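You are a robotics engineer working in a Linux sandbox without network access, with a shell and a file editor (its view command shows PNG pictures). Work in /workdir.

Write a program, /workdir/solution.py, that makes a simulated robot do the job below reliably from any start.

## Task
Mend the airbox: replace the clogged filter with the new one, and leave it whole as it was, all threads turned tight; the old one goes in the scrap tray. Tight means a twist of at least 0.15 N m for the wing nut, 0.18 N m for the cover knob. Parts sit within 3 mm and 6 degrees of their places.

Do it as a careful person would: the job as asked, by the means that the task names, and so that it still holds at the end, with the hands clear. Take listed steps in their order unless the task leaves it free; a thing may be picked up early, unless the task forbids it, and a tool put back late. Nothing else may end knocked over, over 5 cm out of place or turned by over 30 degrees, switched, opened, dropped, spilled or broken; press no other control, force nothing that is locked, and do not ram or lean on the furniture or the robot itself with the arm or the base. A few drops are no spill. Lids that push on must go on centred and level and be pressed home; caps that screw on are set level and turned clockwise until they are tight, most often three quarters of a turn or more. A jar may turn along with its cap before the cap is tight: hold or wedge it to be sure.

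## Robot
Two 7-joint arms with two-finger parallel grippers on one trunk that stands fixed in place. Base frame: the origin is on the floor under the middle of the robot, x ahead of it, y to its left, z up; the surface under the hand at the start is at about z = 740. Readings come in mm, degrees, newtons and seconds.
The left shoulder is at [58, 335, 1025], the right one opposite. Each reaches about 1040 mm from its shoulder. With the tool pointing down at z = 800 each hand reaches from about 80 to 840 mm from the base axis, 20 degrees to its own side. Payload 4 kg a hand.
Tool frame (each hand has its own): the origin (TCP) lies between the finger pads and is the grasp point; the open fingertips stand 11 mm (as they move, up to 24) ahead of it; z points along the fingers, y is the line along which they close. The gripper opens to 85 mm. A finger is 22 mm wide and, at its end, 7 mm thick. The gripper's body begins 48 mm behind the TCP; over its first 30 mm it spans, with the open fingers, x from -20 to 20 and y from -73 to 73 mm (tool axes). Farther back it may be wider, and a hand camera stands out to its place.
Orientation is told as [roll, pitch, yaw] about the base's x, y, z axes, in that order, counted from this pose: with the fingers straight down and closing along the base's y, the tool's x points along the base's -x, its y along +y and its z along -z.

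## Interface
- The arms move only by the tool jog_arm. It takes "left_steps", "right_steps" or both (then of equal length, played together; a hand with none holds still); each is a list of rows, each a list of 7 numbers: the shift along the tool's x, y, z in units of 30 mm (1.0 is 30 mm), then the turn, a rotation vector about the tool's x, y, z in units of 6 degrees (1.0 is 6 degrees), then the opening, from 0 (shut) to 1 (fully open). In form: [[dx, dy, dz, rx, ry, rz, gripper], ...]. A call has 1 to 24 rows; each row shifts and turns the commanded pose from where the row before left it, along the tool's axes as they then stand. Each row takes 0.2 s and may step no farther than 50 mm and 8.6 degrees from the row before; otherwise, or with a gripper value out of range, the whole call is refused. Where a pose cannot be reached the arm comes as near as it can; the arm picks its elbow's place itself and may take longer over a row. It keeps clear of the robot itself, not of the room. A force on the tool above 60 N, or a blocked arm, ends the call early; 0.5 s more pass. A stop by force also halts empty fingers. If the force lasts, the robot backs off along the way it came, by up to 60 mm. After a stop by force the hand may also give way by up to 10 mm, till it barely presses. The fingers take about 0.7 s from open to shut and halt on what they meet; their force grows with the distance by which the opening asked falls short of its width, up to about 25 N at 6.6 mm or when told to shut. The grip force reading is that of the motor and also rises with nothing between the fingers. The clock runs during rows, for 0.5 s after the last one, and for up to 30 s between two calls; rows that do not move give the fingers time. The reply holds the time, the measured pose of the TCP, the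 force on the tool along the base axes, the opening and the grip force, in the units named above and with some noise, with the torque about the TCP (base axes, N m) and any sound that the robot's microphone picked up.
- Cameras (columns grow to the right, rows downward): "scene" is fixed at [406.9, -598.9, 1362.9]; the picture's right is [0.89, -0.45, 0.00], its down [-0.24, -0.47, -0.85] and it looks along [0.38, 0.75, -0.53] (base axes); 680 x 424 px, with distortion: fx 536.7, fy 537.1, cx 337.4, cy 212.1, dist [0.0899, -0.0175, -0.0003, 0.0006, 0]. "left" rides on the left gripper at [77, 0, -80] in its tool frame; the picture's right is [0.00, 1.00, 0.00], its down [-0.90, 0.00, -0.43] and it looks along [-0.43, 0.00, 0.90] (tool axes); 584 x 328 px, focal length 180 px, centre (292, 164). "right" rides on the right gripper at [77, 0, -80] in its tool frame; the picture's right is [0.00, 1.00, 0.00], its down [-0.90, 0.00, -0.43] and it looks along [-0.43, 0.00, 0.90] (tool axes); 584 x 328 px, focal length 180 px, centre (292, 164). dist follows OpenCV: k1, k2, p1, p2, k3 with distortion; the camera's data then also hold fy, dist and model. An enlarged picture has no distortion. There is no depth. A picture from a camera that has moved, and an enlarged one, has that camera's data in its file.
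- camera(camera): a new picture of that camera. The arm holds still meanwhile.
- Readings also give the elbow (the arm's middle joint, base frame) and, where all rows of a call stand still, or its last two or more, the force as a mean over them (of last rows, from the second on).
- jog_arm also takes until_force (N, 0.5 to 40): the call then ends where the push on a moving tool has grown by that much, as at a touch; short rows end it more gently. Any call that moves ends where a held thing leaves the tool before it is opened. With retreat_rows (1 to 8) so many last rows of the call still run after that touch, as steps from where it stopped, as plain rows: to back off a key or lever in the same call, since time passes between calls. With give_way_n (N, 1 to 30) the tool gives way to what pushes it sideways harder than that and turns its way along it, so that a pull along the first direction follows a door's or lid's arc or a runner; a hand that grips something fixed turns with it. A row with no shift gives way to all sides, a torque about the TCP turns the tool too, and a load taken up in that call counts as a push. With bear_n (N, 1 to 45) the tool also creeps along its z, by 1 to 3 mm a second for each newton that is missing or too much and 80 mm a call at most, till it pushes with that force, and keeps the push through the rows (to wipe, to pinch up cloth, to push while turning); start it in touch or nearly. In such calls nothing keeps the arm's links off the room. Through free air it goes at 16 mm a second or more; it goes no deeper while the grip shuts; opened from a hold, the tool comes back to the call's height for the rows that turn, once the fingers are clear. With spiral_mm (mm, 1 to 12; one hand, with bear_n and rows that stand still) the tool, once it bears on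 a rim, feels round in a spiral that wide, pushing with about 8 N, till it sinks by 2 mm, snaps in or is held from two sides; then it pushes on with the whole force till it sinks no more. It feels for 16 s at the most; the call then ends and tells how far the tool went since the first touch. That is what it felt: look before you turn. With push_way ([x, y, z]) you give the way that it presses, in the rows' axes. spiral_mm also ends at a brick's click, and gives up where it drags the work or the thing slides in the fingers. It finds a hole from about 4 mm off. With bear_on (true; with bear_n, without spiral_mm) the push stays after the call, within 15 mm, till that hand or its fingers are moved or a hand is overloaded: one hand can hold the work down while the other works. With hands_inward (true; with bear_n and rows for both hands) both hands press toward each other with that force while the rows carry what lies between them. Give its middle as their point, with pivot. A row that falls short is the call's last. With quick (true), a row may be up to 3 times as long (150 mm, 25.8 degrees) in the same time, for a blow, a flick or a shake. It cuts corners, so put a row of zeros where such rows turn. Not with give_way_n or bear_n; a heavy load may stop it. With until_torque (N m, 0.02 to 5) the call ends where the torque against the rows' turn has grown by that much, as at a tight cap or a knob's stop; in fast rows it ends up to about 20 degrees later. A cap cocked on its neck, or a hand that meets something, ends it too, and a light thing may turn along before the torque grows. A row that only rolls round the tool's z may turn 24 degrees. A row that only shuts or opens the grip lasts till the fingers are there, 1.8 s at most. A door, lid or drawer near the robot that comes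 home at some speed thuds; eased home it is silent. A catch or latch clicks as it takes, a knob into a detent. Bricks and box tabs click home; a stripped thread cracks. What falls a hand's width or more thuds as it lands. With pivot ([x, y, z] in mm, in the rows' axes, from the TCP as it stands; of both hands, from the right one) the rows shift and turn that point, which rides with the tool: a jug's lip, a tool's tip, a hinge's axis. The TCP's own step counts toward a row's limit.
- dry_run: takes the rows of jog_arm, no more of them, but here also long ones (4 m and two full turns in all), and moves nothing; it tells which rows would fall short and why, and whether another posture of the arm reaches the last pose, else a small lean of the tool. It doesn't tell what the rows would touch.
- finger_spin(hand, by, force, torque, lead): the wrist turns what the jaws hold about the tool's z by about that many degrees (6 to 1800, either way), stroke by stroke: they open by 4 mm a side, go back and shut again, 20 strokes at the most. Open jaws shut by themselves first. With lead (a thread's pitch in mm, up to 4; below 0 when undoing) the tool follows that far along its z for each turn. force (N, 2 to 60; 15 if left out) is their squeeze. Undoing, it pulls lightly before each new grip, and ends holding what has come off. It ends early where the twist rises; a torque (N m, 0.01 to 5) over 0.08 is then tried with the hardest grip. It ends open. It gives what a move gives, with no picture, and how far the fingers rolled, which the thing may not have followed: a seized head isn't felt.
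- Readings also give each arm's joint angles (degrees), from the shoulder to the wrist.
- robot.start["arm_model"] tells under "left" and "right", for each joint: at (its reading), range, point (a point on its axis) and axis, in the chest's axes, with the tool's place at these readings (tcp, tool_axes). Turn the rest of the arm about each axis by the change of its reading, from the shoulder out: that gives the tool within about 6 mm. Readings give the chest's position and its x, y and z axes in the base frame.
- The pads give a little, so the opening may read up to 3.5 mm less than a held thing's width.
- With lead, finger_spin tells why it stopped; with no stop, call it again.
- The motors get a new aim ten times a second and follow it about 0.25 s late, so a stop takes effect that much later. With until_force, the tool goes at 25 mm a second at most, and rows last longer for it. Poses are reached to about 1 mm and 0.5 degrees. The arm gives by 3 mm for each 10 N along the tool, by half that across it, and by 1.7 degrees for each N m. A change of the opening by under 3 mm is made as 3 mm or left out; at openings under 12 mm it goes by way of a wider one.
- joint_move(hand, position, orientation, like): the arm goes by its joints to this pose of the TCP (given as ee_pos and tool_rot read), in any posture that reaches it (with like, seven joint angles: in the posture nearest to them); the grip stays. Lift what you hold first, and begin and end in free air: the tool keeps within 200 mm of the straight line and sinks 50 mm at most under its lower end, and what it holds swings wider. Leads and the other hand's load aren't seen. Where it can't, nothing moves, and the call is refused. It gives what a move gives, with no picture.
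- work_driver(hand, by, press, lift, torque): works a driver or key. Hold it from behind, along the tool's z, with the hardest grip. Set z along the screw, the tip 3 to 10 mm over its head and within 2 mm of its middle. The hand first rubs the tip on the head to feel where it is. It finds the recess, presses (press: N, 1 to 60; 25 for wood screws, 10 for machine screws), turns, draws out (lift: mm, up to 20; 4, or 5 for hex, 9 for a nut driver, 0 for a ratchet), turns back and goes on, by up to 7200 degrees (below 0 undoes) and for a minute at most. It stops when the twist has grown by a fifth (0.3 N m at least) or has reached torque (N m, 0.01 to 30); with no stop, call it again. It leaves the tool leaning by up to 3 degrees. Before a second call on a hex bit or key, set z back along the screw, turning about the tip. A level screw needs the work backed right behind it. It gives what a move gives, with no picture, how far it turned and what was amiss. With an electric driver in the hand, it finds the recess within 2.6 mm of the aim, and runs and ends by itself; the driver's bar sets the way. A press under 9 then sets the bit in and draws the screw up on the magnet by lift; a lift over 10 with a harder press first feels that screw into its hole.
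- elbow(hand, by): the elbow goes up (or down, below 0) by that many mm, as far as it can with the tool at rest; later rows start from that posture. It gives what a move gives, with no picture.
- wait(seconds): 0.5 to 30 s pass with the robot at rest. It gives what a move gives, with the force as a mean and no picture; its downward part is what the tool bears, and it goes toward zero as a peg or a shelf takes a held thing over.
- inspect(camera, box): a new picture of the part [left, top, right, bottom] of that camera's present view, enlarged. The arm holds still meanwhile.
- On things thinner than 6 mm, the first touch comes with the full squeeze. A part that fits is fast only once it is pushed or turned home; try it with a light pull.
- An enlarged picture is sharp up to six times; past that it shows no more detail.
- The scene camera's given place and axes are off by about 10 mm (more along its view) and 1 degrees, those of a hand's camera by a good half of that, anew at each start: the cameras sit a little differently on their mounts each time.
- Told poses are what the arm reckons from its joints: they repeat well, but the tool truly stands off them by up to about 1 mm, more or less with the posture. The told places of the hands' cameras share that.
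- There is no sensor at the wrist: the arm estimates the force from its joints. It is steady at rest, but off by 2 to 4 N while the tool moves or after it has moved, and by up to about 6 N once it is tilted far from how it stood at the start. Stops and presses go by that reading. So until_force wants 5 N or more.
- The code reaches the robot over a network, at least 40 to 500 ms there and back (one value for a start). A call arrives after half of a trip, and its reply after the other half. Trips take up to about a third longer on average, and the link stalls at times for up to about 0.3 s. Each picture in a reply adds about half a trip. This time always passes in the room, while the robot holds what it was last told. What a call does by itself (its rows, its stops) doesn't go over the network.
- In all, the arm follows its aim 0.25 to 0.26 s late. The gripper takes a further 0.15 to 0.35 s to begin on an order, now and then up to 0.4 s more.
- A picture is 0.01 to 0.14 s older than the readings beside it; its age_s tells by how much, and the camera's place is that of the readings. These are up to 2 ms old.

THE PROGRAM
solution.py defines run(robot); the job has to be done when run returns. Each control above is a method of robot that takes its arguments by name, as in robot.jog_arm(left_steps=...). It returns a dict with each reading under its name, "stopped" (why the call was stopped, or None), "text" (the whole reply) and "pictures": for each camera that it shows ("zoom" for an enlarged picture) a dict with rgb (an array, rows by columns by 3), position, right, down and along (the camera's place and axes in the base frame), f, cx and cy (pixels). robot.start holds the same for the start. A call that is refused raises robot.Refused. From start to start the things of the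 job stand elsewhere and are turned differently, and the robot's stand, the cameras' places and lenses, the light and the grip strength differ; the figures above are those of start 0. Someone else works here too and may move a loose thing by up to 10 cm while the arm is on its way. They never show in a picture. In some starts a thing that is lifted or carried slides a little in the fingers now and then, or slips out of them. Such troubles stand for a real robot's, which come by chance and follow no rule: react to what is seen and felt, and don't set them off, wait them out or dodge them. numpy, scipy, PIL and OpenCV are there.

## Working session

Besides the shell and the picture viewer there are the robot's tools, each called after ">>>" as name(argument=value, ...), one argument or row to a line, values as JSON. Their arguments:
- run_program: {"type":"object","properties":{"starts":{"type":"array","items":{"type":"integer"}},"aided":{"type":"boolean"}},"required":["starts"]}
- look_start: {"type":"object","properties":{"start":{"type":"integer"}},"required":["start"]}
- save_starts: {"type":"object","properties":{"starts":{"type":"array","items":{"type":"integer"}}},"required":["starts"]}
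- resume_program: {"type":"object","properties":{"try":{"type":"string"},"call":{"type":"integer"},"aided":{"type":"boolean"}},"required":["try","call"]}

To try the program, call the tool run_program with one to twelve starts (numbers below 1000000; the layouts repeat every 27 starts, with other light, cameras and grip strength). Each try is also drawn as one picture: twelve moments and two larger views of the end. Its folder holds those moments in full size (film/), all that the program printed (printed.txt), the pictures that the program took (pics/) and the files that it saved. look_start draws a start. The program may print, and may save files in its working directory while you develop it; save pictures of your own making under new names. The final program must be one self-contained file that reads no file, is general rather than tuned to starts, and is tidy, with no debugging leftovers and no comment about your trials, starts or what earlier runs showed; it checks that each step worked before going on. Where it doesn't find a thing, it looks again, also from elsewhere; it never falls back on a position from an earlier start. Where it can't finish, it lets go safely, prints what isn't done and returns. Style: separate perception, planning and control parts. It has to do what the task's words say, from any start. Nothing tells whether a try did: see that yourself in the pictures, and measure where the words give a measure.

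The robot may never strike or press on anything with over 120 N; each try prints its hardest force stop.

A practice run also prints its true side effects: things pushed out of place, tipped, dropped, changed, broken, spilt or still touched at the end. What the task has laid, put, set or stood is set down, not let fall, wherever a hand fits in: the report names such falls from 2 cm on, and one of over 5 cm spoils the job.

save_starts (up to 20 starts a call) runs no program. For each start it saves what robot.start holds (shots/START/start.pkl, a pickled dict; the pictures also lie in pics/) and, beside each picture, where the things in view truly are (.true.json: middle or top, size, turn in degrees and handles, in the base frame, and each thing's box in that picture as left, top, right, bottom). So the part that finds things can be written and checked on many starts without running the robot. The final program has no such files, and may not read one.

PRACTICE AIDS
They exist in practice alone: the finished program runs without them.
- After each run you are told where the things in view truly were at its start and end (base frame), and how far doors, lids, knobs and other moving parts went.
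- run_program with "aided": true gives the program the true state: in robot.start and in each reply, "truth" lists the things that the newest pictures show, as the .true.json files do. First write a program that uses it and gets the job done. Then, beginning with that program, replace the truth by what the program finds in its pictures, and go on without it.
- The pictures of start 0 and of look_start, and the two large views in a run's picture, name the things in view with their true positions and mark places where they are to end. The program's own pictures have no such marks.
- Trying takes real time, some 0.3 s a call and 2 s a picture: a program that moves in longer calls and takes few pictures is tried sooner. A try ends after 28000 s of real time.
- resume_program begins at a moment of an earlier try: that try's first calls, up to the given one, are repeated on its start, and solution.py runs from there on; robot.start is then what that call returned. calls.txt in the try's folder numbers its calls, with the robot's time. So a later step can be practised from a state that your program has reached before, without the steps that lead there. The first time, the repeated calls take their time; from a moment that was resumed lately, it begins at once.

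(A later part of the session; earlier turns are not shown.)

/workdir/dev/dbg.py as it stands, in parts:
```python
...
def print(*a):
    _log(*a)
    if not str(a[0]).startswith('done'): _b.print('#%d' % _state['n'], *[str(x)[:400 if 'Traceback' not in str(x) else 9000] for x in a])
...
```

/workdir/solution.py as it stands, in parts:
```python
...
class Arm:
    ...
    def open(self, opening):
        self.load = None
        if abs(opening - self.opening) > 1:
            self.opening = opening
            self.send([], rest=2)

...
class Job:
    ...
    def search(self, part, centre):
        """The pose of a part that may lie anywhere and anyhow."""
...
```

>>> run_program(
  starts=[4000,4001,4002,4003,4004,4005,4006,4007,4008,4009,4010,4011],
)

```text
start 4000: the program ran to its end; ended at 1094 s after 542 calls; force stops 0; side effects: none; picture: runs/045_start4000/film.png
truly, at the start (base frame, mm): new filter middle [648.0, -74.0, 765.0], turned -37.0 degrees; airbox cover middle [600.0, 100.0, 819.0], turned -90.0 degrees; cover knob middle [600.0, 100.0, 878.0], turned -90.0 degrees; scrap tray top [646.0, 369.0, 744.0], turned -110.0 degrees; scrap tray middle [646.0, 369.0, 755.0], turned -110.0 degrees
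truly, at the end (base frame, mm): new filter middle [600.0, 100.0, 795.0], turned -91.0 degrees; airbox cover middle [600.0, 100.0, 819.0], turned -90.0 degrees; cover knob middle [600.0, 100.0, 878.0], turned -114.0 degrees; clogged filter middle [649.0, 372.0, 769.0], turned 69.0 degrees; scrap tray top [646.0, 369.0, 744.0], turned -110.0 degrees; scrap tray middle [646.0, 369.0, 755.0], turned -110.0 degrees
done: find the airbox, the new filter and the tray
done: take off the cover knob
done: take off the cover
done: take off the wing nut
done: take off the sealing plate
done: put the clogged filter in the tray
done: fit the new filter
done: fit the sealing plate
done: fit the wing nut
the cover left the fingers; looking for it again
done: fit the cover
done: fit the cover knob
done: see that the clogged filter is still in the tray

start 4001: the program ran to its end; ended at 1165 s after 505 calls; force stops 0; side effects: none; picture: runs/045_start4001/film.png
truly, at the start (base frame, mm): new filter middle [472.0, -18.0, 765.0], turned 122.0 degrees; airbox cover middle [600.0, 0.0, 819.0], turned -90.0 degrees; cover knob middle [600.0, 0.0, 878.0], turned -90.0 degrees; scrap tray top [471.0, 183.0, 744.0], turned -83.0 degrees; scrap tray middle [471.0, 183.0, 755.0], turned -83.0 degrees
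truly, at the end (base frame, mm): new filter middle [600.0, -1.0, 795.0], turned 90.0 degrees; airbox cover middle [600.0, 0.0, 819.0], turned -90.0 degrees; cover knob middle [600.0, 0.0, 878.0], turned -106.0 degrees; clogged filter middle [471.0, 182.0, 769.0], turned -83.0 degrees; scrap tray top [471.0, 183.0, 744.0], turned -83.0 degrees; scrap tray middle [471.0, 183.0, 755.0], turned -83.0 degrees
done: find the airbox, the new filter and the tray
done: take off the cover knob
done: take off the cover
the wing nut left the fingers; looking for it again
done: take off the wing nut
done: take off the sealing plate
done: put the clogged filter in the tray
done: fit the new filter
done: fit the sealing plate
done: fit the wing nut
done: fit the cover
done: fit the cover knob
done: see that the clogged filter is still in the tray

start 4002: the program ran to its end; ended at 1120 s after 512 calls; force stops 0; side effects: none; picture: runs/045_start4002/film.png
truly, at the start (base frame, mm): new filter middle [802.0, 268.0, 765.0], turned 24.0 degrees; airbox cover middle [566.0, 424.0, 819.0], turned -45.0 degrees; cover knob middle [566.0, 424.0, 878.0], turned -45.0 degrees; scrap tray top [478.0, 659.0, 744.0], turned -55.0 degrees; scrap tray middle [478.0, 659.0, 755.0], turned -55.0 degrees
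truly, at the end (base frame, mm): new filter middle [566.0, 424.0, 795.0], turned -45.0 degrees; airbox cover middle [566.0, 424.0, 819.0], turned -45.0 degrees; cover knob middle [566.0, 424.0, 878.0], turned -63.0 degrees; clogged filter middle [475.0, 662.0, 769.0], turned 124.0 degrees; scrap tray top [478.0, 659.0, 744.0], turned -55.0 degrees; scrap tray middle [478.0, 659.0, 755.0], turned -55.0 degrees; leaflet middle [719.0, 716.0, 873.0], turned -42.0 degrees
done: find the airbox, the new filter and the tray
done: take off the cover knob
done: take off the cover
done: take off the wing nut
done: take off the sealing plate
done: put the clogged filter in the tray
done: fit the new filter
done: fit the sealing plate
done: fit the wing nut
done: fit the cover
done: fit the cover knob
done: see that the clogged filter is still in the tray

start 4003: the program ran to its end; ended at 1248 s after 573 calls; force stops 0; side effects: none; picture: runs/045_start4003/film.png
truly, at the start (base frame, mm): new filter middle [504.0, -309.0, 765.0], turned -148.0 degrees; airbox cover middle [650.0, -50.0, 819.0], turned -90.0 degrees; cover knob middle [650.0, -50.0, 878.0], turned -90.0 degrees; scrap tray top [729.0, 200.0, 744.0], turned -126.0 degrees
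truly, at the end (base frame, mm): new filter middle [651.0, -49.0, 795.0], turned -90.0 degrees; airbox cover middle [651.0, -50.0, 819.0], turned -90.0 degrees; cover knob middle [650.0, -50.0, 878.0], turned -107.0 degrees; clogged filter middle [731.0, 202.0, 769.0], turned -126.0 degrees; scrap tray top [729.0, 200.0, 744.0], turned -126.0 degrees
done: find the airbox, the new filter and the tray
done: take off the cover knob
the cover left the fingers; looking for it again
done: take off the cover
done: take off the wing nut
done: take off the sealing plate
done: put the clogged filter in the tray
the new filter left the fingers; looking for it again
the new filter was missed by the fingers; looking for it again
done: fit the new filter
done: fit the sealing plate
done: fit the wing nut
done: fit the cover
done: fit the cover knob
done: see that the clogged filter is still in the tray

start 4004: the program ran to its end; ended at 1559 s after 703 calls; force stops 0; side effects: none; picture: runs/045_start4004/film.png
truly, at the start (base frame, mm): new filter middle [542.0, 5.0, 765.0], turned 167.0 degrees; airbox cover middle [650.0, 50.0, 819.0], turned -90.0 degrees; cover knob middle [650.0, 50.0, 878.0], turned -90.0 degrees; scrap tray top [608.0, 256.0, 744.0], turned -111.0 degrees; scrap tray middle [608.0, 256.0, 755.0], turned -111.0 degrees
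truly, at the end (base frame, mm): new filter middle [650.0, 49.0, 795.0], turned 90.0 degrees; airbox cover middle [650.0, 50.0, 819.0], turned -90.0 degrees; cover knob middle [650.0, 50.0, 878.0], turned -106.0 degrees; clogged filter middle [608.0, 258.0, 769.0], turned 69.0 degrees; scrap tray top [608.0, 256.0, 744.0], turned -111.0 degrees; scrap tray middle [608.0, 256.0, 755.0], turned -111.0 degrees
done: find the airbox, the new filter and the tray
done: take off the cover knob
done: take off the cover
done: take off the wing nut
done: take off the sealing plate
the clogged filter left the fingers; looking for it again
the clogged filter left the fingers; looking for it again
the clogged filter left the fingers; looking for it again
the clogged filter was missed by the fingers; looking for it again
done: put the clogged filter in the tray
done: fit the new filter
done: fit the sealing plate
the wing nut left the fingers; looking for it again
done: fit the wing nut
done: fit the cover
done: fit the cover knob
done: see that the clogged filter is still in the tray

start 4005: the program ran to its end; ended at 1133 s after 520 calls; force stops 0; side effects: none; picture: runs/045_start4005/film.png
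truly, at the start (base frame, mm): new filter middle [614.0, -378.0, 765.0], turned 7.0 degrees; airbox cover middle [600.0, -100.0, 819.0], turned -90.0 degrees; cover knob middle [600.0, -100.0, 878.0], turned -90.0 degrees; scrap tray top [651.0, 144.0, 744.0], turned -74.0 degrees; scrap tray middle [651.0, 144.0, 755.0], turned -74.0 degrees
truly, at the end (base frame, mm): new filter middle [601.0, -100.0, 795.0], turned 90.0 degrees; airbox cover middle [600.0, -100.0, 819.0], turned -90.0 degrees; cover knob middle [600.0, -100.0, 878.0], turned -102.0 degrees; clogged filter middle [646.0, 144.0, 769.0], turned 106.0 degrees; scrap tray top [651.0, 144.0, 744.0], turned -74.0 degrees
done: find the airbox, the new filter and the tray
done: take off the cover knob
done: take off the cover
done: take off the wing nut
done: take off the sealing plate
done: put the clogged filter in the tray
done: fit the new filter
done: fit the sealing plate
done: fit the wing nut
done: fit the cover
done: fit the cover knob
done: see that the clogged filter is still in the tray

start 4006: the program ran to its end; ended at 1057 s after 495 calls; force stops 0; side effects: none; picture: runs/045_start4006/film.png
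truly, at the start (base frame, mm): new filter middle [493.0, -169.0, 765.0], turned 26.0 degrees; airbox cover middle [600.0, -50.0, 819.0], turned -90.0 degrees; cover knob middle [600.0, -50.0, 878.0], turned -90.0 degrees; scrap tray top [468.0, 167.0, 744.0], turned -117.0 degrees; scrap tray middle [468.0, 167.0, 755.0], turned -117.0 degrees
truly, at the end (base frame, mm): new filter middle [600.0, -49.0, 795.0], turned 90.0 degrees; airbox cover middle [600.0, -50.0, 819.0], turned -90.0 degrees; cover knob middle [600.0, -50.0, 878.0], turned -107.0 degrees; clogged filter middle [467.0, 168.0, 769.0], turned -117.0 degrees; scrap tray top [468.0, 167.0, 744.0], turned -117.0 degrees; scrap tray middle [468.0, 167.0, 755.0], turned -117.0 degrees
done: find the airbox, the new filter and the tray
done: take off the cover knob
done: take off the cover
done: take off the wing nut
done: take off the sealing plate
done: put the clogged filter in the tray
done: fit the new filter
done: fit the sealing plate
done: fit the wing nut
done: fit the cover
done: fit the cover knob
done: see that the clogged filter is still in the tray

start 4007: the program ran to its end; ended at 1240 s after 516 calls; force stops 0; side effects: none; picture: runs/045_start4007/film.png
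truly, at the start (base frame, mm): new filter middle [499.0, 40.0, 765.0], turned -176.0 degrees; airbox cover middle [650.0, 100.0, 819.0], turned -90.0 degrees; cover knob middle [650.0, 100.0, 878.0], turned -90.0 degrees; scrap tray top [644.0, 351.0, 744.0], turned -95.0 degrees; scrap tray middle [644.0, 351.0, 755.0], turned -95.0 degrees
truly, at the end (base frame, mm): new filter middle [650.0, 99.0, 795.0], turned 90.0 degrees; airbox cover middle [650.0, 100.0, 819.0], turned -90.0 degrees; cover knob middle [650.0, 100.0, 878.0], turned 145.0 degrees; clogged filter middle [646.0, 354.0, 769.0], turned 84.0 degrees; scrap tray top [644.0, 351.0, 744.0], turned -95.0 degrees; scrap tray middle [644.0, 351.0, 755.0], turned -95.0 degrees
done: find the airbox, the new filter and the tray
done: take off the cover knob
done: take off the cover
done: take off the wing nut
done: take off the sealing plate
done: put the clogged filter in the tray
done: fit the new filter
the sealing plate left the fingers; looking for it again
done: fit the sealing plate
done: fit the wing nut
done: fit the cover
done: fit the cover knob
done: see that the clogged filter is still in the tray

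start 4008: the program ran to its end; ended at 1399 s after 676 calls; force stops 0; side effects: none; picture: runs/045_start4008/film.png
truly, at the start (base frame, mm): new filter middle [579.0, -227.0, 765.0], turned 12.0 degrees; airbox cover middle [600.0, -50.0, 819.0], turned -90.0 degrees; cover knob middle [600.0, -50.0, 878.0], turned -90.0 degrees; scrap tray top [683.0, 160.0, 744.0], turned -98.0 degrees; scrap tray middle [683.0, 160.0, 755.0], turned -98.0 degrees
truly, at the end (base frame, mm): new filter middle [600.0, -49.0, 795.0], turned -90.0 degrees; airbox cover middle [600.0, -50.0, 819.0], turned -90.0 degrees; cover knob middle [600.0, -50.0, 878.0], turned -110.0 degrees; clogged filter middle [686.0, 160.0, 769.0], turned 83.0 degrees; scrap tray top [683.0, 160.0, 744.0], turned -98.0 degrees
done: find the airbox, the new filter and the tray
done: take off the cover knob
the cover left the fingers; looking for it again
done: take off the cover
done: take off the wing nut
done: take off the sealing plate
done: put the clogged filter in the tray
the new filter left the fingers; looking for it again
the new filter left the fingers; looking for it again
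done: fit the new filter
done: fit the sealing plate
the wing nut left the fingers; looking for it again
done: fit the wing nut
done: fit the cover
done: fit the cover knob
done: see that the clogged filter is still in the tray

start 4009: the program ran to its end; ended at 1057 s after 501 calls; force stops 0; side effects: none; picture: runs/045_start4009/film.png
truly, at the start (base frame, mm): new filter middle [611.0, -232.0, 765.0], turned 120.0 degrees; airbox cover middle [600.0, 0.0, 819.0], turned -90.0 degrees; cover knob middle [600.0, 0.0, 878.0], turned -90.0 degrees; scrap tray top [489.0, 236.0, 744.0], turned -82.0 degrees; scrap tray middle [489.0, 236.0, 755.0], turned -82.0 degrees
truly, at the end (base frame, mm): new filter middle [600.0, -1.0, 795.0], turned 90.0 degrees; airbox cover middle [600.0, 0.0, 819.0], turned -91.0 degrees; cover knob middle [600.0, 0.0, 878.0], turned -103.0 degrees; clogged filter middle [488.0, 235.0, 769.0], turned -82.0 degrees; scrap tray top [489.0, 236.0, 744.0], turned -82.0 degrees; scrap tray middle [489.0, 236.0, 755.0], turned -82.0 degrees
done: find the airbox, the new filter and the tray
done: take off the cover knob
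done: take off the cover
done: take off the wing nut
done: take off the sealing plate
done: put the clogged filter in the tray
done: fit the new filter
done: fit the sealing plate
done: fit the wing nut
done: fit the cover
done: fit the cover knob
done: see that the clogged filter is still in the tray

start 4010: the program ran to its end; ended at 1059 s after 510 calls; force stops 0; side effects: none; picture: runs/045_start4010/film.png
truly, at the start (base frame, mm): new filter middle [446.0, -125.0, 765.0], turned 144.0 degrees; airbox cover middle [600.0, -50.0, 819.0], turned -90.0 degrees; cover knob middle [600.0, -50.0, 878.0], turned -90.0 degrees; scrap tray top [565.0, 195.0, 744.0], turned -83.0 degrees; scrap tray middle [565.0, 195.0, 755.0], turned -83.0 degrees
truly, at the end (base frame, mm): new filter middle [600.0, -50.0, 795.0], turned -90.0 degrees; airbox cover middle [600.0, -50.0, 819.0], turned -90.0 degrees; cover knob middle [600.0, -50.0, 878.0], turned -107.0 degrees; clogged filter middle [564.0, 195.0, 769.0], turned 98.0 degrees; scrap tray top [565.0, 195.0, 744.0], turned -83.0 degrees; scrap tray middle [565.0, 195.0, 755.0], turned -83.0 degrees
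done: find the airbox, the new filter and the tray
done: take off the cover knob
done: take off the cover
done: take off the wing nut
done: take off the sealing plate
done: put the clogged filter in the tray
done: fit the new filter
done: fit the sealing plate
done: fit the wing nut
done: fit the cover
done: fit the cover knob
done: see that the clogged filter is still in the tray

start 4011: the program ran to its end; ended at 1126 s after 522 calls; force stops 0; side effects: none; picture: runs/045_start4011/film.png
truly, at the start (base frame, mm): new filter middle [725.0, -233.0, 765.0], turned -72.0 degrees; airbox cover middle [650.0, 0.0, 819.0], turned -90.0 degrees; cover knob middle [650.0, 0.0, 878.0], turned -90.0 degrees; scrap tray top [761.0, 182.0, 744.0], turned -88.0 degrees
truly, at the end (base frame, mm): new filter middle [650.0, -1.0, 795.0], turned -90.0 degrees; airbox cover middle [650.0, 0.0, 819.0], turned -91.0 degrees; cover knob middle [650.0, 0.0, 878.0], turned -111.0 degrees; clogged filter middle [761.0, 182.0, 769.0], turned -88.0 degrees
done: find the airbox, the new filter and the tray
done: take off the cover knob
done: take off the cover
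done: take off the wing nut
done: take off the sealing plate
done: put the clogged filter in the tray
done: fit the new filter
done: fit the sealing plate
done: fit the wing nut
done: fit the cover
done: fit the cover knob
done: see that the clogged filter is still in the tray
```

```bash
cd /workdir/dev; md5sum ../solution.py ../dev_045/solution.py; cat > t30.py <<'E'
import glob, re, numpy as np
rows = []
for f in sorted(glob.glob('/workdir/runs/0[34]*/log.txt')):
    run = f.split('/')[-2]
    if int(run[:3]) < 31 or int(run[:3]) in (34, 36): continue
    L = [l for l in open(f) if l.startswith(('#', 'done')) or ' LOC ' in l]
    yaw = lambda l: eval(re.search(r'-> \[[^]]*\] (\[[^]]*\])', l)[1])[2]
    mz = lambda l: float(re.search(r'Mz(-?[\d.]+)', l)[1]); w = lambda l: float(re.search(r' w([\d.]+)', l)[1])
    for k, l in enumerate(L):
        if l.startswith(('done: fit the wing nut', 'done: fit the cover knob')):
            i = max(j for j in range(k) if 'tighten>open' in L[j])
            true = re.search(r'TRUE \[.*\] [\d.]+ (-?[\d.]+)', L[k - 1])
            rows.append((run, 'nut' if 'nut' in l else 'knob', mz(L[i - 1]) - mz(L[i + 1]), ((yaw(L[i - 1]) - yaw(L[i + 1]) + 180) % 360 - 180) / 1.7, float(true[1]) if true else np.nan, w(L[i - 1])))
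for p in ('nut', 'knob'):
    R = [r for r in rows if r[1] == p]; a = np.array([r[2:] for r in R])
    print(p, len(a), 'net twist', np.percentile(a[:, 0], [0, 5, 50, 100]).round(2), 'spring-back as N m', np.percentile(a[:, 1], [0, 5, 50, 100]).round(2), 'corr', np.corrcoef(a[:, 0], a[:, 1])[0, 1].round(2))
    for r in sorted(R, key=lambda r: r[3])[:7]: print('   ', r[0], np.round(r[2:], 2))
    print('   end yaws', sorted(a[:, 2][~np.isnan(a[:, 2])].astype(int).tolist()))
E
python3 t30.py
```

```text
578a7665acb45f062a745dbfe9f5096b  ../solution.py
578a7665acb45f062a745dbfe9f5096b  ../dev_045/solution.py
nut 75 net twist [0.31 0.33 0.44 0.68] spring-back as N m [0.24 0.29 0.35 0.71] corr 0.49
    032_start108 [ 0.38  0.24 24.   16.1 ]
    031_start62 [ 0.4   0.29 23.   15.9 ]
    031_start84 [ 0.38  0.29 22.   16.  ]
    031_start93 [  0.38   0.29 -95.    16.1 ]
    032_start109 [ 0.48  0.29 21.   16.  ]
    033_start116 [ 0.32  0.29 24.   16.1 ]
    033_start122 [  0.46   0.29 -86.    15.8 ]
   end yaws [-119, -117, -117, -112, -110, -106, -105, -105, -104, -104, -104, -103, -103, -103, -103, -103, -102, -101, -101, -100, -100, -99, -98, -97, -96, -95, -86, 10, 11, 14, 14, 15, 15, 15, 15, 16, 16, 16, 16, 17, 17, 17, 17, 17, 18, 18, 19, 19, 19, 19, 19, 20, 20, 21, 21, 21, 21, 21, 22, 22, 22, 22, 23, 23, 23, 24, 24, 24, 25, 25, 25, 40, 61, 64, 64]
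knob 75 net twist [0.3  0.32 0.46 0.86] spring-back as N m [0.   0.18 0.35 0.65] corr 0.53
    044_start3015 [  0.37   0.   -97.    33.1 ]
    044_start3014 [ 4.10e-01  6.00e-02 -9.80e+01  3.31e+01]
    031_start62 [  0.39   0.18 -99.    32.7 ]
    033_start122 [  0.31   0.18 -97.    33.3 ]
    037_start53 [   0.32    0.18 -101.     32.8 ]
    031_start86 [   0.35    0.29 -100.     32.8 ]
    032_start109 [   0.38    0.29 -103.     32.8 ]
   end yaws [-147, -127, -116, -114, -111, -111, -111, -111, -110, -110, -110, -110, -109, -109, -108, -108, -108, -108, -108, -108, -108, -107, -107, -107, -107, -106, -106, -106, -105, -105, -105, -105, -105, -105, -105, -105, -104, -104, -104, -104, -104, -103, -103, -103, -103, -102, -102, -102, -102, -102, -102, -101, -101, -101, -101, -101, -101, -100, -100, -99, -99, -98, -98, -98, -98, -97, -97, -97, -96, -95, -93, -68, -61, -57, 132]
```

```bash
cd /workdir/runs; for r in 044_start3015 044_start3014 033_start122 043_start3008; do echo == $r; awk '/done: fit the cover$/{p=1} p' $r/log.txt | grep -E "tighten|~ off|LOC.*knob" | awk '/tighten/{t=1; printf "\n%s", $0; next} /~ off/{if(t) printf " %s", $0; t=0; next} {printf "\n%s", $0}' | grep -E "tighten|seen_on_stud" | tail -9 | sed -E 's/ t[0-9]+ . mount>screw_down>/ /; s/ d\[[^]]*\]//; s/\{.until_torque.: 0.35\}/UT/; s/J\[[^]]*\]//; s/STOP stopped in row ([0-9]+).*measured one/STOP\1/; s/ +/ /g; s/shares.*pose//' | cut -c1-190; done
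```

```text
== 044_start3015
#481 tighten n23 r-40 g0 UT -> [649.8, -50.2, 894.3] [-0.1, 0.0, -154.6] F[-3.9, 1.9, 2.4] Mz0.05 w32.9 ~ off [-0.6, 0.0, -0.4] [-0.1, 0.0, -0.1] h 128.3
#482 tighten n23 r-40 g0 UT -> [649.8, -49.9, 894.2] [-0.2, -0.2, 165.1] F[-4.1, 2.3, -0.1] Mz-0.01 w32.9 ~ off [-0.6, 0.3, -0.5] [-0.2, -0.2, -0.4] h 128.2
#483 tighten n23 r-40 g0 UT -> [650.0, -49.7, 894.3] [-0.2, 0.0, 125.3] F[-5.3, 1.0, -0.6] Mz0.09 w32.9 ~ off [-0.4, 0.5, -0.4] [-0.2, 0.0, -0.2] h 128.3
#484 tighten n23 r-40 g0 UT -> [650.2, -49.6, 894.4] [-0.2, 0.0, 89.2] F[-2.3, 1.7, 0.2] Mz-0.05 w32.9 STOP20 ~ off [0.0, 0.0, 0.0] [0.0, 0.0, 0.0] h 128.4
#488 tighten n23 r-40 g0 UT -> [650.6, -50.1, 894.3] [0.0, -0.1, -35.3] F[-0.3, 0.9, 1.0] Mz0.23 w33.1 STOP3 ~ off [0.0, 0.0, 0.0] [0.0, 0.0, 0.0] h 128.3
#489 tighten n4 r-3 g0 -> [650.6, -50.1, 894.3] [0.0, -0.1, -37.2] F[-0.6, 0.1, -0.8] Mz0.51 w33.1 ~ off [0.0, 0.0, 0.0] [-0.0, -0.0, 0.6] h 128.3
#490 tighten>open n2 r-0 g52 -> [650.5, -50.1, 894.3] [0.0, -0.1, -37.3] F[-0.3, 1.1, -0.8] Mz0.14 w52.0 ~ off [-0.1, 0.0, 0.0] [-0.0, -0.0, 0.5] 
#491 tighten n3 r-0 g52 -> [650.6, -50.1, 894.3] [0.0, -0.1, -37.2] F[0.0, 1.1, -0.8] Mz0.14 w52.0 ~ off [0.0, 0.0, 0.0] [-0.0, -0.0, 0.6] 
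 LOC #494 mount>find_on_stud>seen_on_stud>look cover knob ok  [650.69, -50.74, 867.49, 0.0, -0.0, -96.55] TRUE [650.0, -50.0] 868.0 -97.0 0
== 044_start3014
#495 tighten n23 r-40 g0 UT -> [600.0, -49.9, 894.7] [0.6, 0.1, -152.5] F[-1.7, -0.5, 0.2] Mz0.28 w32.7 ~ off [0.3, 0.6, 0.0] [0.6, 0.1, -0.0] h 128.7
#496 tighten n23 r-40 g0 UT -> [600.2, -50.2, 894.6] [0.5, 0.0, 167.5] F[2.3, -0.4, -2.2] Mz0.09 w32.7 ~ off [0.5, 0.3, -0.1] [0.5, -0.0, -0.0] h 128.6
#497 tighten n23 r-40 g0 UT -> [600.2, -50.4, 894.5] [0.5, -0.1, 127.5] F[2.0, -0.6, -0.2] Mz0.04 w32.7 ~ off [0.5, 0.1, -0.2] [0.5, -0.1, -0.0] h 128.5
#498 tighten n23 r-40 g0 UT -> [600.0, -50.7, 894.3] [0.0, -0.2, 87.8] F[4.5, -1.9, -0.9] Mz0.20 w32.7 ~ off [0.3, -0.2, -0.4] [0.0, -0.2, 0.2] h 128.3
#502 tighten n23 r-40 g0 UT -> [600.0, -50.4, 894.2] [0.1, 0.2, -36.9] F[0.8, 0.2, 1.8] Mz0.09 w33.1 STOP4 ~ off [0.0, 0.0, 0.0] [0.0, 0.0, 0.0] h 128.2
#503 tighten n4 r-2 g0 -> [600.0, -50.3, 894.2] [0.0, 0.1, -38.9] F[1.5, -1.9, 1.3] Mz0.52 w33.1 ~ off [0.0, 0.1, 0.0] [-0.1, -0.1, 0.5] h 128.2
#504 tighten>open n2 r-0 g52 -> [600.1, -50.4, 894.2] [0.0, 0.1, -39.0] F[0.1, -1.9, -0.2] Mz0.10 w52.1 ~ off [0.1, 0.0, 0.0] [-0.1, -0.1, 0.4] 
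#505 tighten n3 r-0 g52 -> [600.0, -50.3, 894.2] [0.0, 0.1, -39.0] F[0.1, -1.9, -0.3] Mz0.11 w52.1 ~ off [0.0, 0.1, 0.0] [-0.1, -0.1, 0.4] 
 LOC #508 mount>find_on_stud>seen_on_stud>look cover knob ok  [599.6, -50.72, 868.31, -0.0, 0.0, -98.92] TRUE [600.0, -50.0] 868.0 -98.0 0
== 033_start122
#510 tighten n23 r-40 g0 UT -> [599.9, -50.4, 894.7] [0.2, 0.1, -151.2] F[1.5, -0.1, -0.2] Mz0.14 w32.7 ~ off [0.2, -0.0, 0.2] [0.2, 0.1, 0.4] h 129.0
#511 tighten n23 r-40 g0 UT -> [599.9, -50.4, 894.6] [0.2, 0.1, 168.4] F[2.5, -0.7, -0.6] Mz0.12 w32.7 ~ off [0.2, -0.0, 0.1] [0.2, 0.1, -0.0] h 128.9
#512 tighten n23 r-40 g0 UT -> [599.9, -50.4, 894.5] [0.2, 0.1, 128.4] F[2.3, -1.8, 0.5] Mz0.07 w32.7 ~ off [0.2, -0.0, -0.0] [0.2, 0.1, -0.0] h 128.8
#513 tighten n23 r-40 g0 UT -> [599.8, -50.5, 894.3] [0.1, 0.2, 88.9] F[1.2, 0.5, 0.3] Mz0.12 w32.3 ~ off [0.1, -0.1, -0.2] [0.1, 0.2, 0.5] h 128.6
#517 tighten n23 r-40 g0 UT -> [599.9, -50.5, 893.5] [-0.1, 0.0, -35.3] F[2.0, -0.5, 1.3] Mz-0.02 w33.3 STOP3 ~ off [0.0, 0.0, 0.0] [0.0, 0.0, 0.0] h 127.8
#518 tighten n4 r-3 g0 -> [600.0, -50.5, 893.4] [-0.2, -0.1, -37.2] F[2.2, 0.3, -0.2] Mz0.45 w33.3 ~ off [0.1, 0.0, -0.1] [-0.1, -0.1, 0.6] h 127.7
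#519 tighten>open n2 r-0 g52 -> [600.0, -50.6, 893.9] [-0.2, -0.1, -37.5] F[0.8, 1.8, 0.8] Mz0.14 w52.1 ~ off [0.1, -0.1, 0.4] [-0.1, -0.1, 0.3] 
#520 tighten n3 r-0 g52 -> [599.9, -50.6, 893.8] [-0.2, -0.1, -37.5] F[0.8, 1.8, 0.8] Mz0.14 w52.1 ~ off [0.0, -0.1, 0.3] [-0.1, -0.1, 0.3] 
 LOC #523 mount>find_on_stud>seen_on_stud>look cover knob ok  [599.56, -51.37, 868.03, -0.0, 0.0, -97.47] TRUE [600.0, -50.0] 868.0 -97.0 0
== 043_start3008
#467 tighten n23 r-40 g0 UT -> [650.5, 99.2, 894.4] [0.1, 0.0, 118.6] F[0.3, -0.1, -0.3] Mz0.02 w33.3 ~ off [0.3, -0.8, -0.2] [0.1, -0.0, -0.0] h 128.4
#468 tighten n23 r-40 g0 UT -> [649.9, 99.2, 894.3] [0.1, -0.1, 78.9] F[0.6, -0.7, -0.3] Mz-0.07 w33.3 ~ off [-0.3, -0.8, -0.3] [0.1, -0.1, 0.3] h 128.3
#469 tighten n23 r-40 g0 UT -> [649.7, 99.5, 894.0] [0.1, 0.1, 39.4] F[-3.4, 1.5, -0.4] Mz-0.07 w33.3 STOP21 ~ off [0.0, 0.0, 0.0] [0.0, 0.0, 0.0] h 128.0
#473 tighten n23 r-40 g0 UT -> [650.0, 99.8, 893.8] [0.0, 0.0, -91.2] F[-0.4, 0.4, 1.1] Mz-0.14 w32.9 STOP7 ~ off [0.0, 0.0, 0.0] [0.0, 0.0, 0.0] h 127.8
#474 tighten n4 r-3 g0 -> [650.0, 99.8, 893.8] [0.0, -0.1, -92.4] F[1.1, 0.7, -1.0] Mz0.06 w32.9 ~ off [0.0, 0.0, 0.0] [0.0, -0.1, 1.3] h 127.8
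#475 tighten n4 r-2 g0 -> [650.0, 99.8, 893.7] [0.0, -0.1, -94.9] F[2.2, -0.9, -1.2] Mz0.56 w32.9 ~ off [0.0, 0.0, -0.1] [0.0, -0.1, 1.3] h 127.7
#476 tighten>open n2 r-0 g52 -> [650.0, 99.7, 893.8] [0.0, -0.1, -95.6] F[1.8, 0.0, -2.3] Mz-0.01 w51.4 ~ off [0.0, -0.1, 0.0] [0.0, -0.1, 0.6] 
#477 tighten n3 r-0 g52 -> [650.0, 99.8, 893.7] [0.0, -0.1, -95.6] F[1.7, -0.1, -2.1] Mz0.01 w51.4 ~ off [0.0, 0.0, -0.1] [0.0, -0.1, 0.6] 
 LOC #480 mount>find_on_stud>seen_on_stud>look cover knob ok  [650.54, 100.81, 868.87, 0.0, 0.0, -93.51] TRUE [650.0, 100.0] 868.0 -93.0 0
```

```bash
cd /workdir; md5sum solution.py dev_045/solution.py; ls dev; grep -n "def tighten" -A75 dev/p5_job.py
```

```text
578a7665acb45f062a745dbfe9f5096b  solution.py
578a7665acb45f062a745dbfe9f5096b  dev_045/solution.py
build.sh
cal0.npy
cal0.py
cal1.py
cal2.py
cl.sh
col.py
dbg.py
dl.py
drops.py
e1.py
e10.py
e11.py
e12.py
e2.py
e3.py
e4.py
e5.py
e6.py
e7.py
e8.py
e9.py
ed.py
ends.py
exp_drop.py
exp_giveup.py
exp_jam.py
exp_joint.py
exp_loop.py
exp_tip.py
explib.py
lib.py
maplib.py
mont.py
p0_geometry.py
p1_parts.py
p2_perception.py
p3_planning.py
p4_control.py
p5_job.py
pr.sh
refit.py
t1.py
t10.py
t11.py
t12.py
t13.py
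t14.py
t15.py
t16.py
t17.py
t18.py
t19.py
t2.py
t20.py
t21.py
t22.py
t23.py
t24.py
t25.py
t26.py
t27.py
t28.py
t29.py
t3.py
t30.py
t4.py
t5.py
t6.py
t7.py
t8.py
t9.py
trays.py
vw.py
696:    def tighten(self, arm, part):
697-        """One slow stroke, in small steps once a twist sets in. What counts is the twist that goes as the jaws open."""
698-        width, small_steps = arm.width, 0
699-        while arm.roll > 5 - part.stroke / 2:
700-            if small_steps:
701-                small_steps -= 1
702-                arm.play(arm.spun(-2.5, 2.5), rest=3)
703-            elif arm.play(arm.spun(max(-part.stroke / 2 - arm.roll, -40), 2), rest=3, until_torque=0.35):
704-                small_steps = 10
705-                continue
706-            twist = arm.twist
707-            if twist > TIGHT + 0.12 or arm.width > width + 1.5:
708-                self.poses[part] = level_pose(self.stud, self.poses[part][2, 3], yaw_of(arm.load_pose))
709-                arm.open(part.opening)
710-                arm.send([], rest=3)
711-                return twist - arm.twist > TIGHT
712-        return False
713-
714-
715-def run(robot):
716-    job = Job(robot)
717-    try:
718-        job.run()
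719-    except (Trouble, robot.Refused) as trouble:
720-        print(f'stopping: {trouble}')
721-        try:
722-            job.give_up()
723-        except (Trouble, robot.Refused) as further:
724-            print(f'while letting go: {further}')
725-        print('not done: ' + '; '.join(job.to_do))
```

```bash
cd /workdir/dev; cat t30.py; cat build.sh; cat ed.py; cat dbg.py
```

```text
import glob, re, numpy as np
rows = []
for f in sorted(glob.glob('/workdir/runs/0[34]*/log.txt')):
    run = f.split('/')[-2]
    if int(run[:3]) < 31 or int(run[:3]) in (34, 36): continue
    L = [l for l in open(f) if l.startswith(('#', 'done')) or ' LOC ' in l]
    yaw = lambda l: eval(re.search(r'-> \[[^]]*\] (\[[^]]*\])', l)[1])[2]
    mz = lambda l: float(re.search(r'Mz(-?[\d.]+)', l)[1]); w = lambda l: float(re.search(r' w([\d.]+)', l)[1])
    for k, l in enumerate(L):
        if l.startswith(('done: fit the wing nut', 'done: fit the cover knob')):
            i = max(j for j in range(k) if 'tighten>open' in L[j])
            true = re.search(r'TRUE \[.*\] [\d.]+ (-?[\d.]+)', L[k - 1])
            rows.append((run, 'nut' if 'nut' in l else 'knob', mz(L[i - 1]) - mz(L[i + 1]), ((yaw(L[i - 1]) - yaw(L[i + 1]) + 180) % 360 - 180) / 1.7, float(true[1]) if true else np.nan, w(L[i - 1])))
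for p in ('nut', 'knob'):
    R = [r for r in rows if r[1] == p]; a = np.array([r[2:] for r in R])
    print(p, len(a), 'net twist', np.percentile(a[:, 0], [0, 5, 50, 100]).round(2), 'spring-back as N m', np.percentile(a[:, 1], [0, 5, 50, 100]).round(2), 'corr', np.corrcoef(a[:, 0], a[:, 1])[0, 1].round(2))
    for r in sorted(R, key=lambda r: r[3])[:7]: print('   ', r[0], np.round(r[2:], 2))
    print('   end yaws', sorted(a[:, 2][~np.isnan(a[:, 2])].astype(int).tolist()))
#!/bin/bash
# build.sh [extra files]: the program, with development logging and extras appended if any are named
cd /workdir/dev
cat p0_geometry.py p1_parts.py p2_perception.py p3_planning.py p4_control.py p5_job.py "$@" > ../solution.py
python3 -m pyflakes ../solution.py 2>/dev/null; python3 -c "import ast;ast.parse(open('/workdir/solution.py').read())"; wc -l ../solution.py
"""Small editing helpers."""
class F:
    def __init__(s,name): s.n='/workdir/dev/'+name; s.t=open(s.n).read()
    def rep(s,a,b,count=1):
        assert s.t.count(a)>=1,('missing',a); assert count!=1 or s.t.count(a)==1,('many',a); s.t=s.t.replace(a,b); return s
    def sub(s,a,b,new):
        i=s.t.index(a); j=s.t.index(b,i+1) if b else len(s.t); s.t=s.t[:i]+new+s.t[j:]; return s
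    def save(s): open(s.n,'w').write(s.t)


# ---------------- development logging (not part of the final program) ----------------
import time as _time, traceback as _tb
from PIL import Image as _Image
_run, _locate, _reconcile = run, locate, reconcile
_state = {'n': 0, 'k': 0, 'truth': {}}
np.set_printoptions(suppress=True, linewidth=200)
import builtins as _b
_file = open('log.txt', 'w')
def _log(*a): _b.print(*a, file=_file, flush=True)
def print(*a):
    _log(*a)
    if not str(a[0]).startswith('done'): _b.print('#%d' % _state['n'], *[str(x)[:400 if 'Traceback' not in str(x) else 9000] for x in a])
def _show(p): return np.r_[p[:3, 3], Rotation.from_matrix(p[:3, :3]).as_euler('xyz', degrees=True)].round(2).tolist()
def _caller():
    return '>'.join(f.name for f in _tb.extract_stack()[:-2] if f.name not in ('run', '_run', '<module>', 'send', 'play', 'retry', 'call', '<genexpr>', 'feed') and 'solution' in f.filename)[-60:]
class _Proxy:
    def __init__(s, r): s.r = r; s.start = r.start; s.Refused = r.Refused
    def __getattr__(s, name):
        def call(**k):
            rep = getattr(s.r, name)(**k); _state['n'] += 1
            for t in rep.get('truth', []) or []:
                if 'centre' in t: _state['truth'][t['name']] = t
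            if name == 'jog_arm':
                side = 'left' if 'left_steps' in k else 'right'; rows = np.array(k[side + '_steps']); g = lambda n: rep[side + '_' + n]
                extra = [l for l in rep['text'].split('\n') if l and not l.startswith(('left_', 'right_', 'chest', 't:', 'truth'))]
                extra = [l for l in extra if l != rep['stopped'] and 'joints allow' not in l]
                _log('#%d t%.0f %s %s n%d d%s r%.0f g%.0f %s -> %s %s F%s Mz%.2f w%.1f J%s %s %s' % (_state['n'], rep['t'], side[0], _caller(), len(rows), (rows[:, :3].sum(0) * [-30, 30, -30]).round(1).tolist(), -6 * rows[:, 5].sum(), rows[-1, 6] * 85,
                    {a: b for a, b in k.items() if 'steps' not in a} or '', g('ee_pos'), g('tool_rot'), g('force'), g('moment')[2], g('gripper_width'), str(np.round(g('joint angles')).astype(int).tolist()).replace(' ',''), ('STOP ' + rep['stopped']) if rep['stopped'] else '', extra or ''))
            elif name == 'joint_move': _log('#%d JOINT_MOVE' % _state['n'], k, rep[k['hand'] + '_joint angles']); _b.print('#%d joint move' % _state['n'])
            elif name == 'dry_run': _log('#%d DRY' % _state['n'], rep['text'][:160].replace('\n', ' '))
            return rep
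        return call
def locate(view, part, guess, radius, spreads, others=(), within=90.0):
    s = _locate(view, part, guess, radius, spreads, others, within); allf = _state['allf'][:3]; b = s or (allf[0] if allf else None)
    name = {'cover': 'airbox cover'}.get(part.name, part.name); t = _state['truth'].get(name)
    _log('   LOC #%d %s %s %s shares %s col %s pose %s%s%s' % (_state['n'], _caller(), part.name, 'ok' if s else 'NONE', [round(a.share, 2) for a in allf], b and round(colour_share(view, part, b.pose, others), 2), b and _show(b.pose),
          ' inhand %s' % _show(inverse(view.hand) @ b.pose) if b and spreads[0] < 10 else '', ' TRUE %s %s %s %s' % (t['centre'][:2], t['foot_top_z'][0], t['yaw'], t['tilt']) if t else ''))
    _state['k'] += 1
    with open('loc%04d%s.pkl' % (_state['n'], 'k' * (part is KNOB)), 'wb') as f:
        import pickle; pickle.dump(dict(n=_state['n'], part=part.name, guess=guess, radius=radius, spreads=spreads, others=list(others), within=within, told=view.told, camera=view.camera, hand=view.hand, table=view.table, fingers=view.fingers, focal=view.focal, centre=view.centre, pose=b and b.pose, ok=bool(s), truth=t, jpg=cv2.imencode('.png', view.rgb)[1]), f)
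    return s
_fits_near, _send = fits_near, Arm.send
def fits_near(*a): _state['allf'] = _fits_near(*a); return _state['allf']
def send(self, *a, **k):
    try: return _send(self, *a, **k)
    finally:
        d = self.pose[:3, 3] - self.aim[:3, 3]; r = steps_of(inverse(self.aim) @ self.pose)[3:]
        _log('   ~ off', d.round(1).tolist(), r.round(1).tolist(), ('h %.1f' % self.load_height) if self.load else '')
Arm.send = send
def reconcile(sightings, *a):
    e, p, m = _reconcile(sightings, *a); _log('   CAL', _show(e), {k.name: (_show(v), apply(v, k.middle).round(1).tolist(), round(tilt_of(v))) for k, v in p.items()}, round(m, 2), 'TRUE', [_true(k) for k in p]); return e, p, m
def _true(part):
    t = _state['truth'].get({'cover': 'airbox cover'}.get(part.name, part.name)); return t and (t['centre'], t['yaw'], t['tilt'])
_survey = Table.survey
def _map(self, views):
    _survey(self, views); im = np.dstack([self.bare * 120, np.minimum(self.known_heights() * 2, 255), self.strange * .9]).astype(np.uint8); cv2.imwrite('map.png', im[::-1, ::-1])
Table.survey = _map
_mounting = mounting
def mounting(pairs):
    b, m = _mounting(pairs); h, c = pairs[-1]
    _log('   MOUNT #%d yaw %.0f raw %s bias %s mount %s resid %s' % (_state['n'], yaw_of(h), ((c - h @ CAMERA_MOUNT)[:3, 3]).round(2).tolist(), b.round(2).tolist(), (m - CAMERA_MOUNT)[:3, 3].round(2).tolist(), ((h @ m - c)[:3, 3] + b).round(2).tolist())); return b, m
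_sharp, _search = Arm.sharp_view, Job.search
def sharp_view(arm):
    view = _sharp(arm); job, part, centre = _state['search']
    with open('search%04d.pkl' % _state['n'], 'wb') as f:
        import pickle; pickle.dump(dict(part=part.name, centre=centre, poses={k.name: v for k, v in job.poses.items()}, told=view.told, camera=view.camera, hand=view.hand, table=view.table, fingers=view.fingers, focal=view.focal, vcentre=view.centre, truth=_true(part), jpg=cv2.imencode('.png', view.rgb)[1]), f)
    return view
def search(job, part, centre): _state['search'] = job, part, centre; return _search(job, part, centre)
Arm.sharp_view, Job.search = sharp_view, search
def run(robot):
    t = _time.time()
    try: _run(_Proxy(robot))
    except Exception: print(_tb.format_exc())
    print('real seconds', round(_time.time() - t))
```

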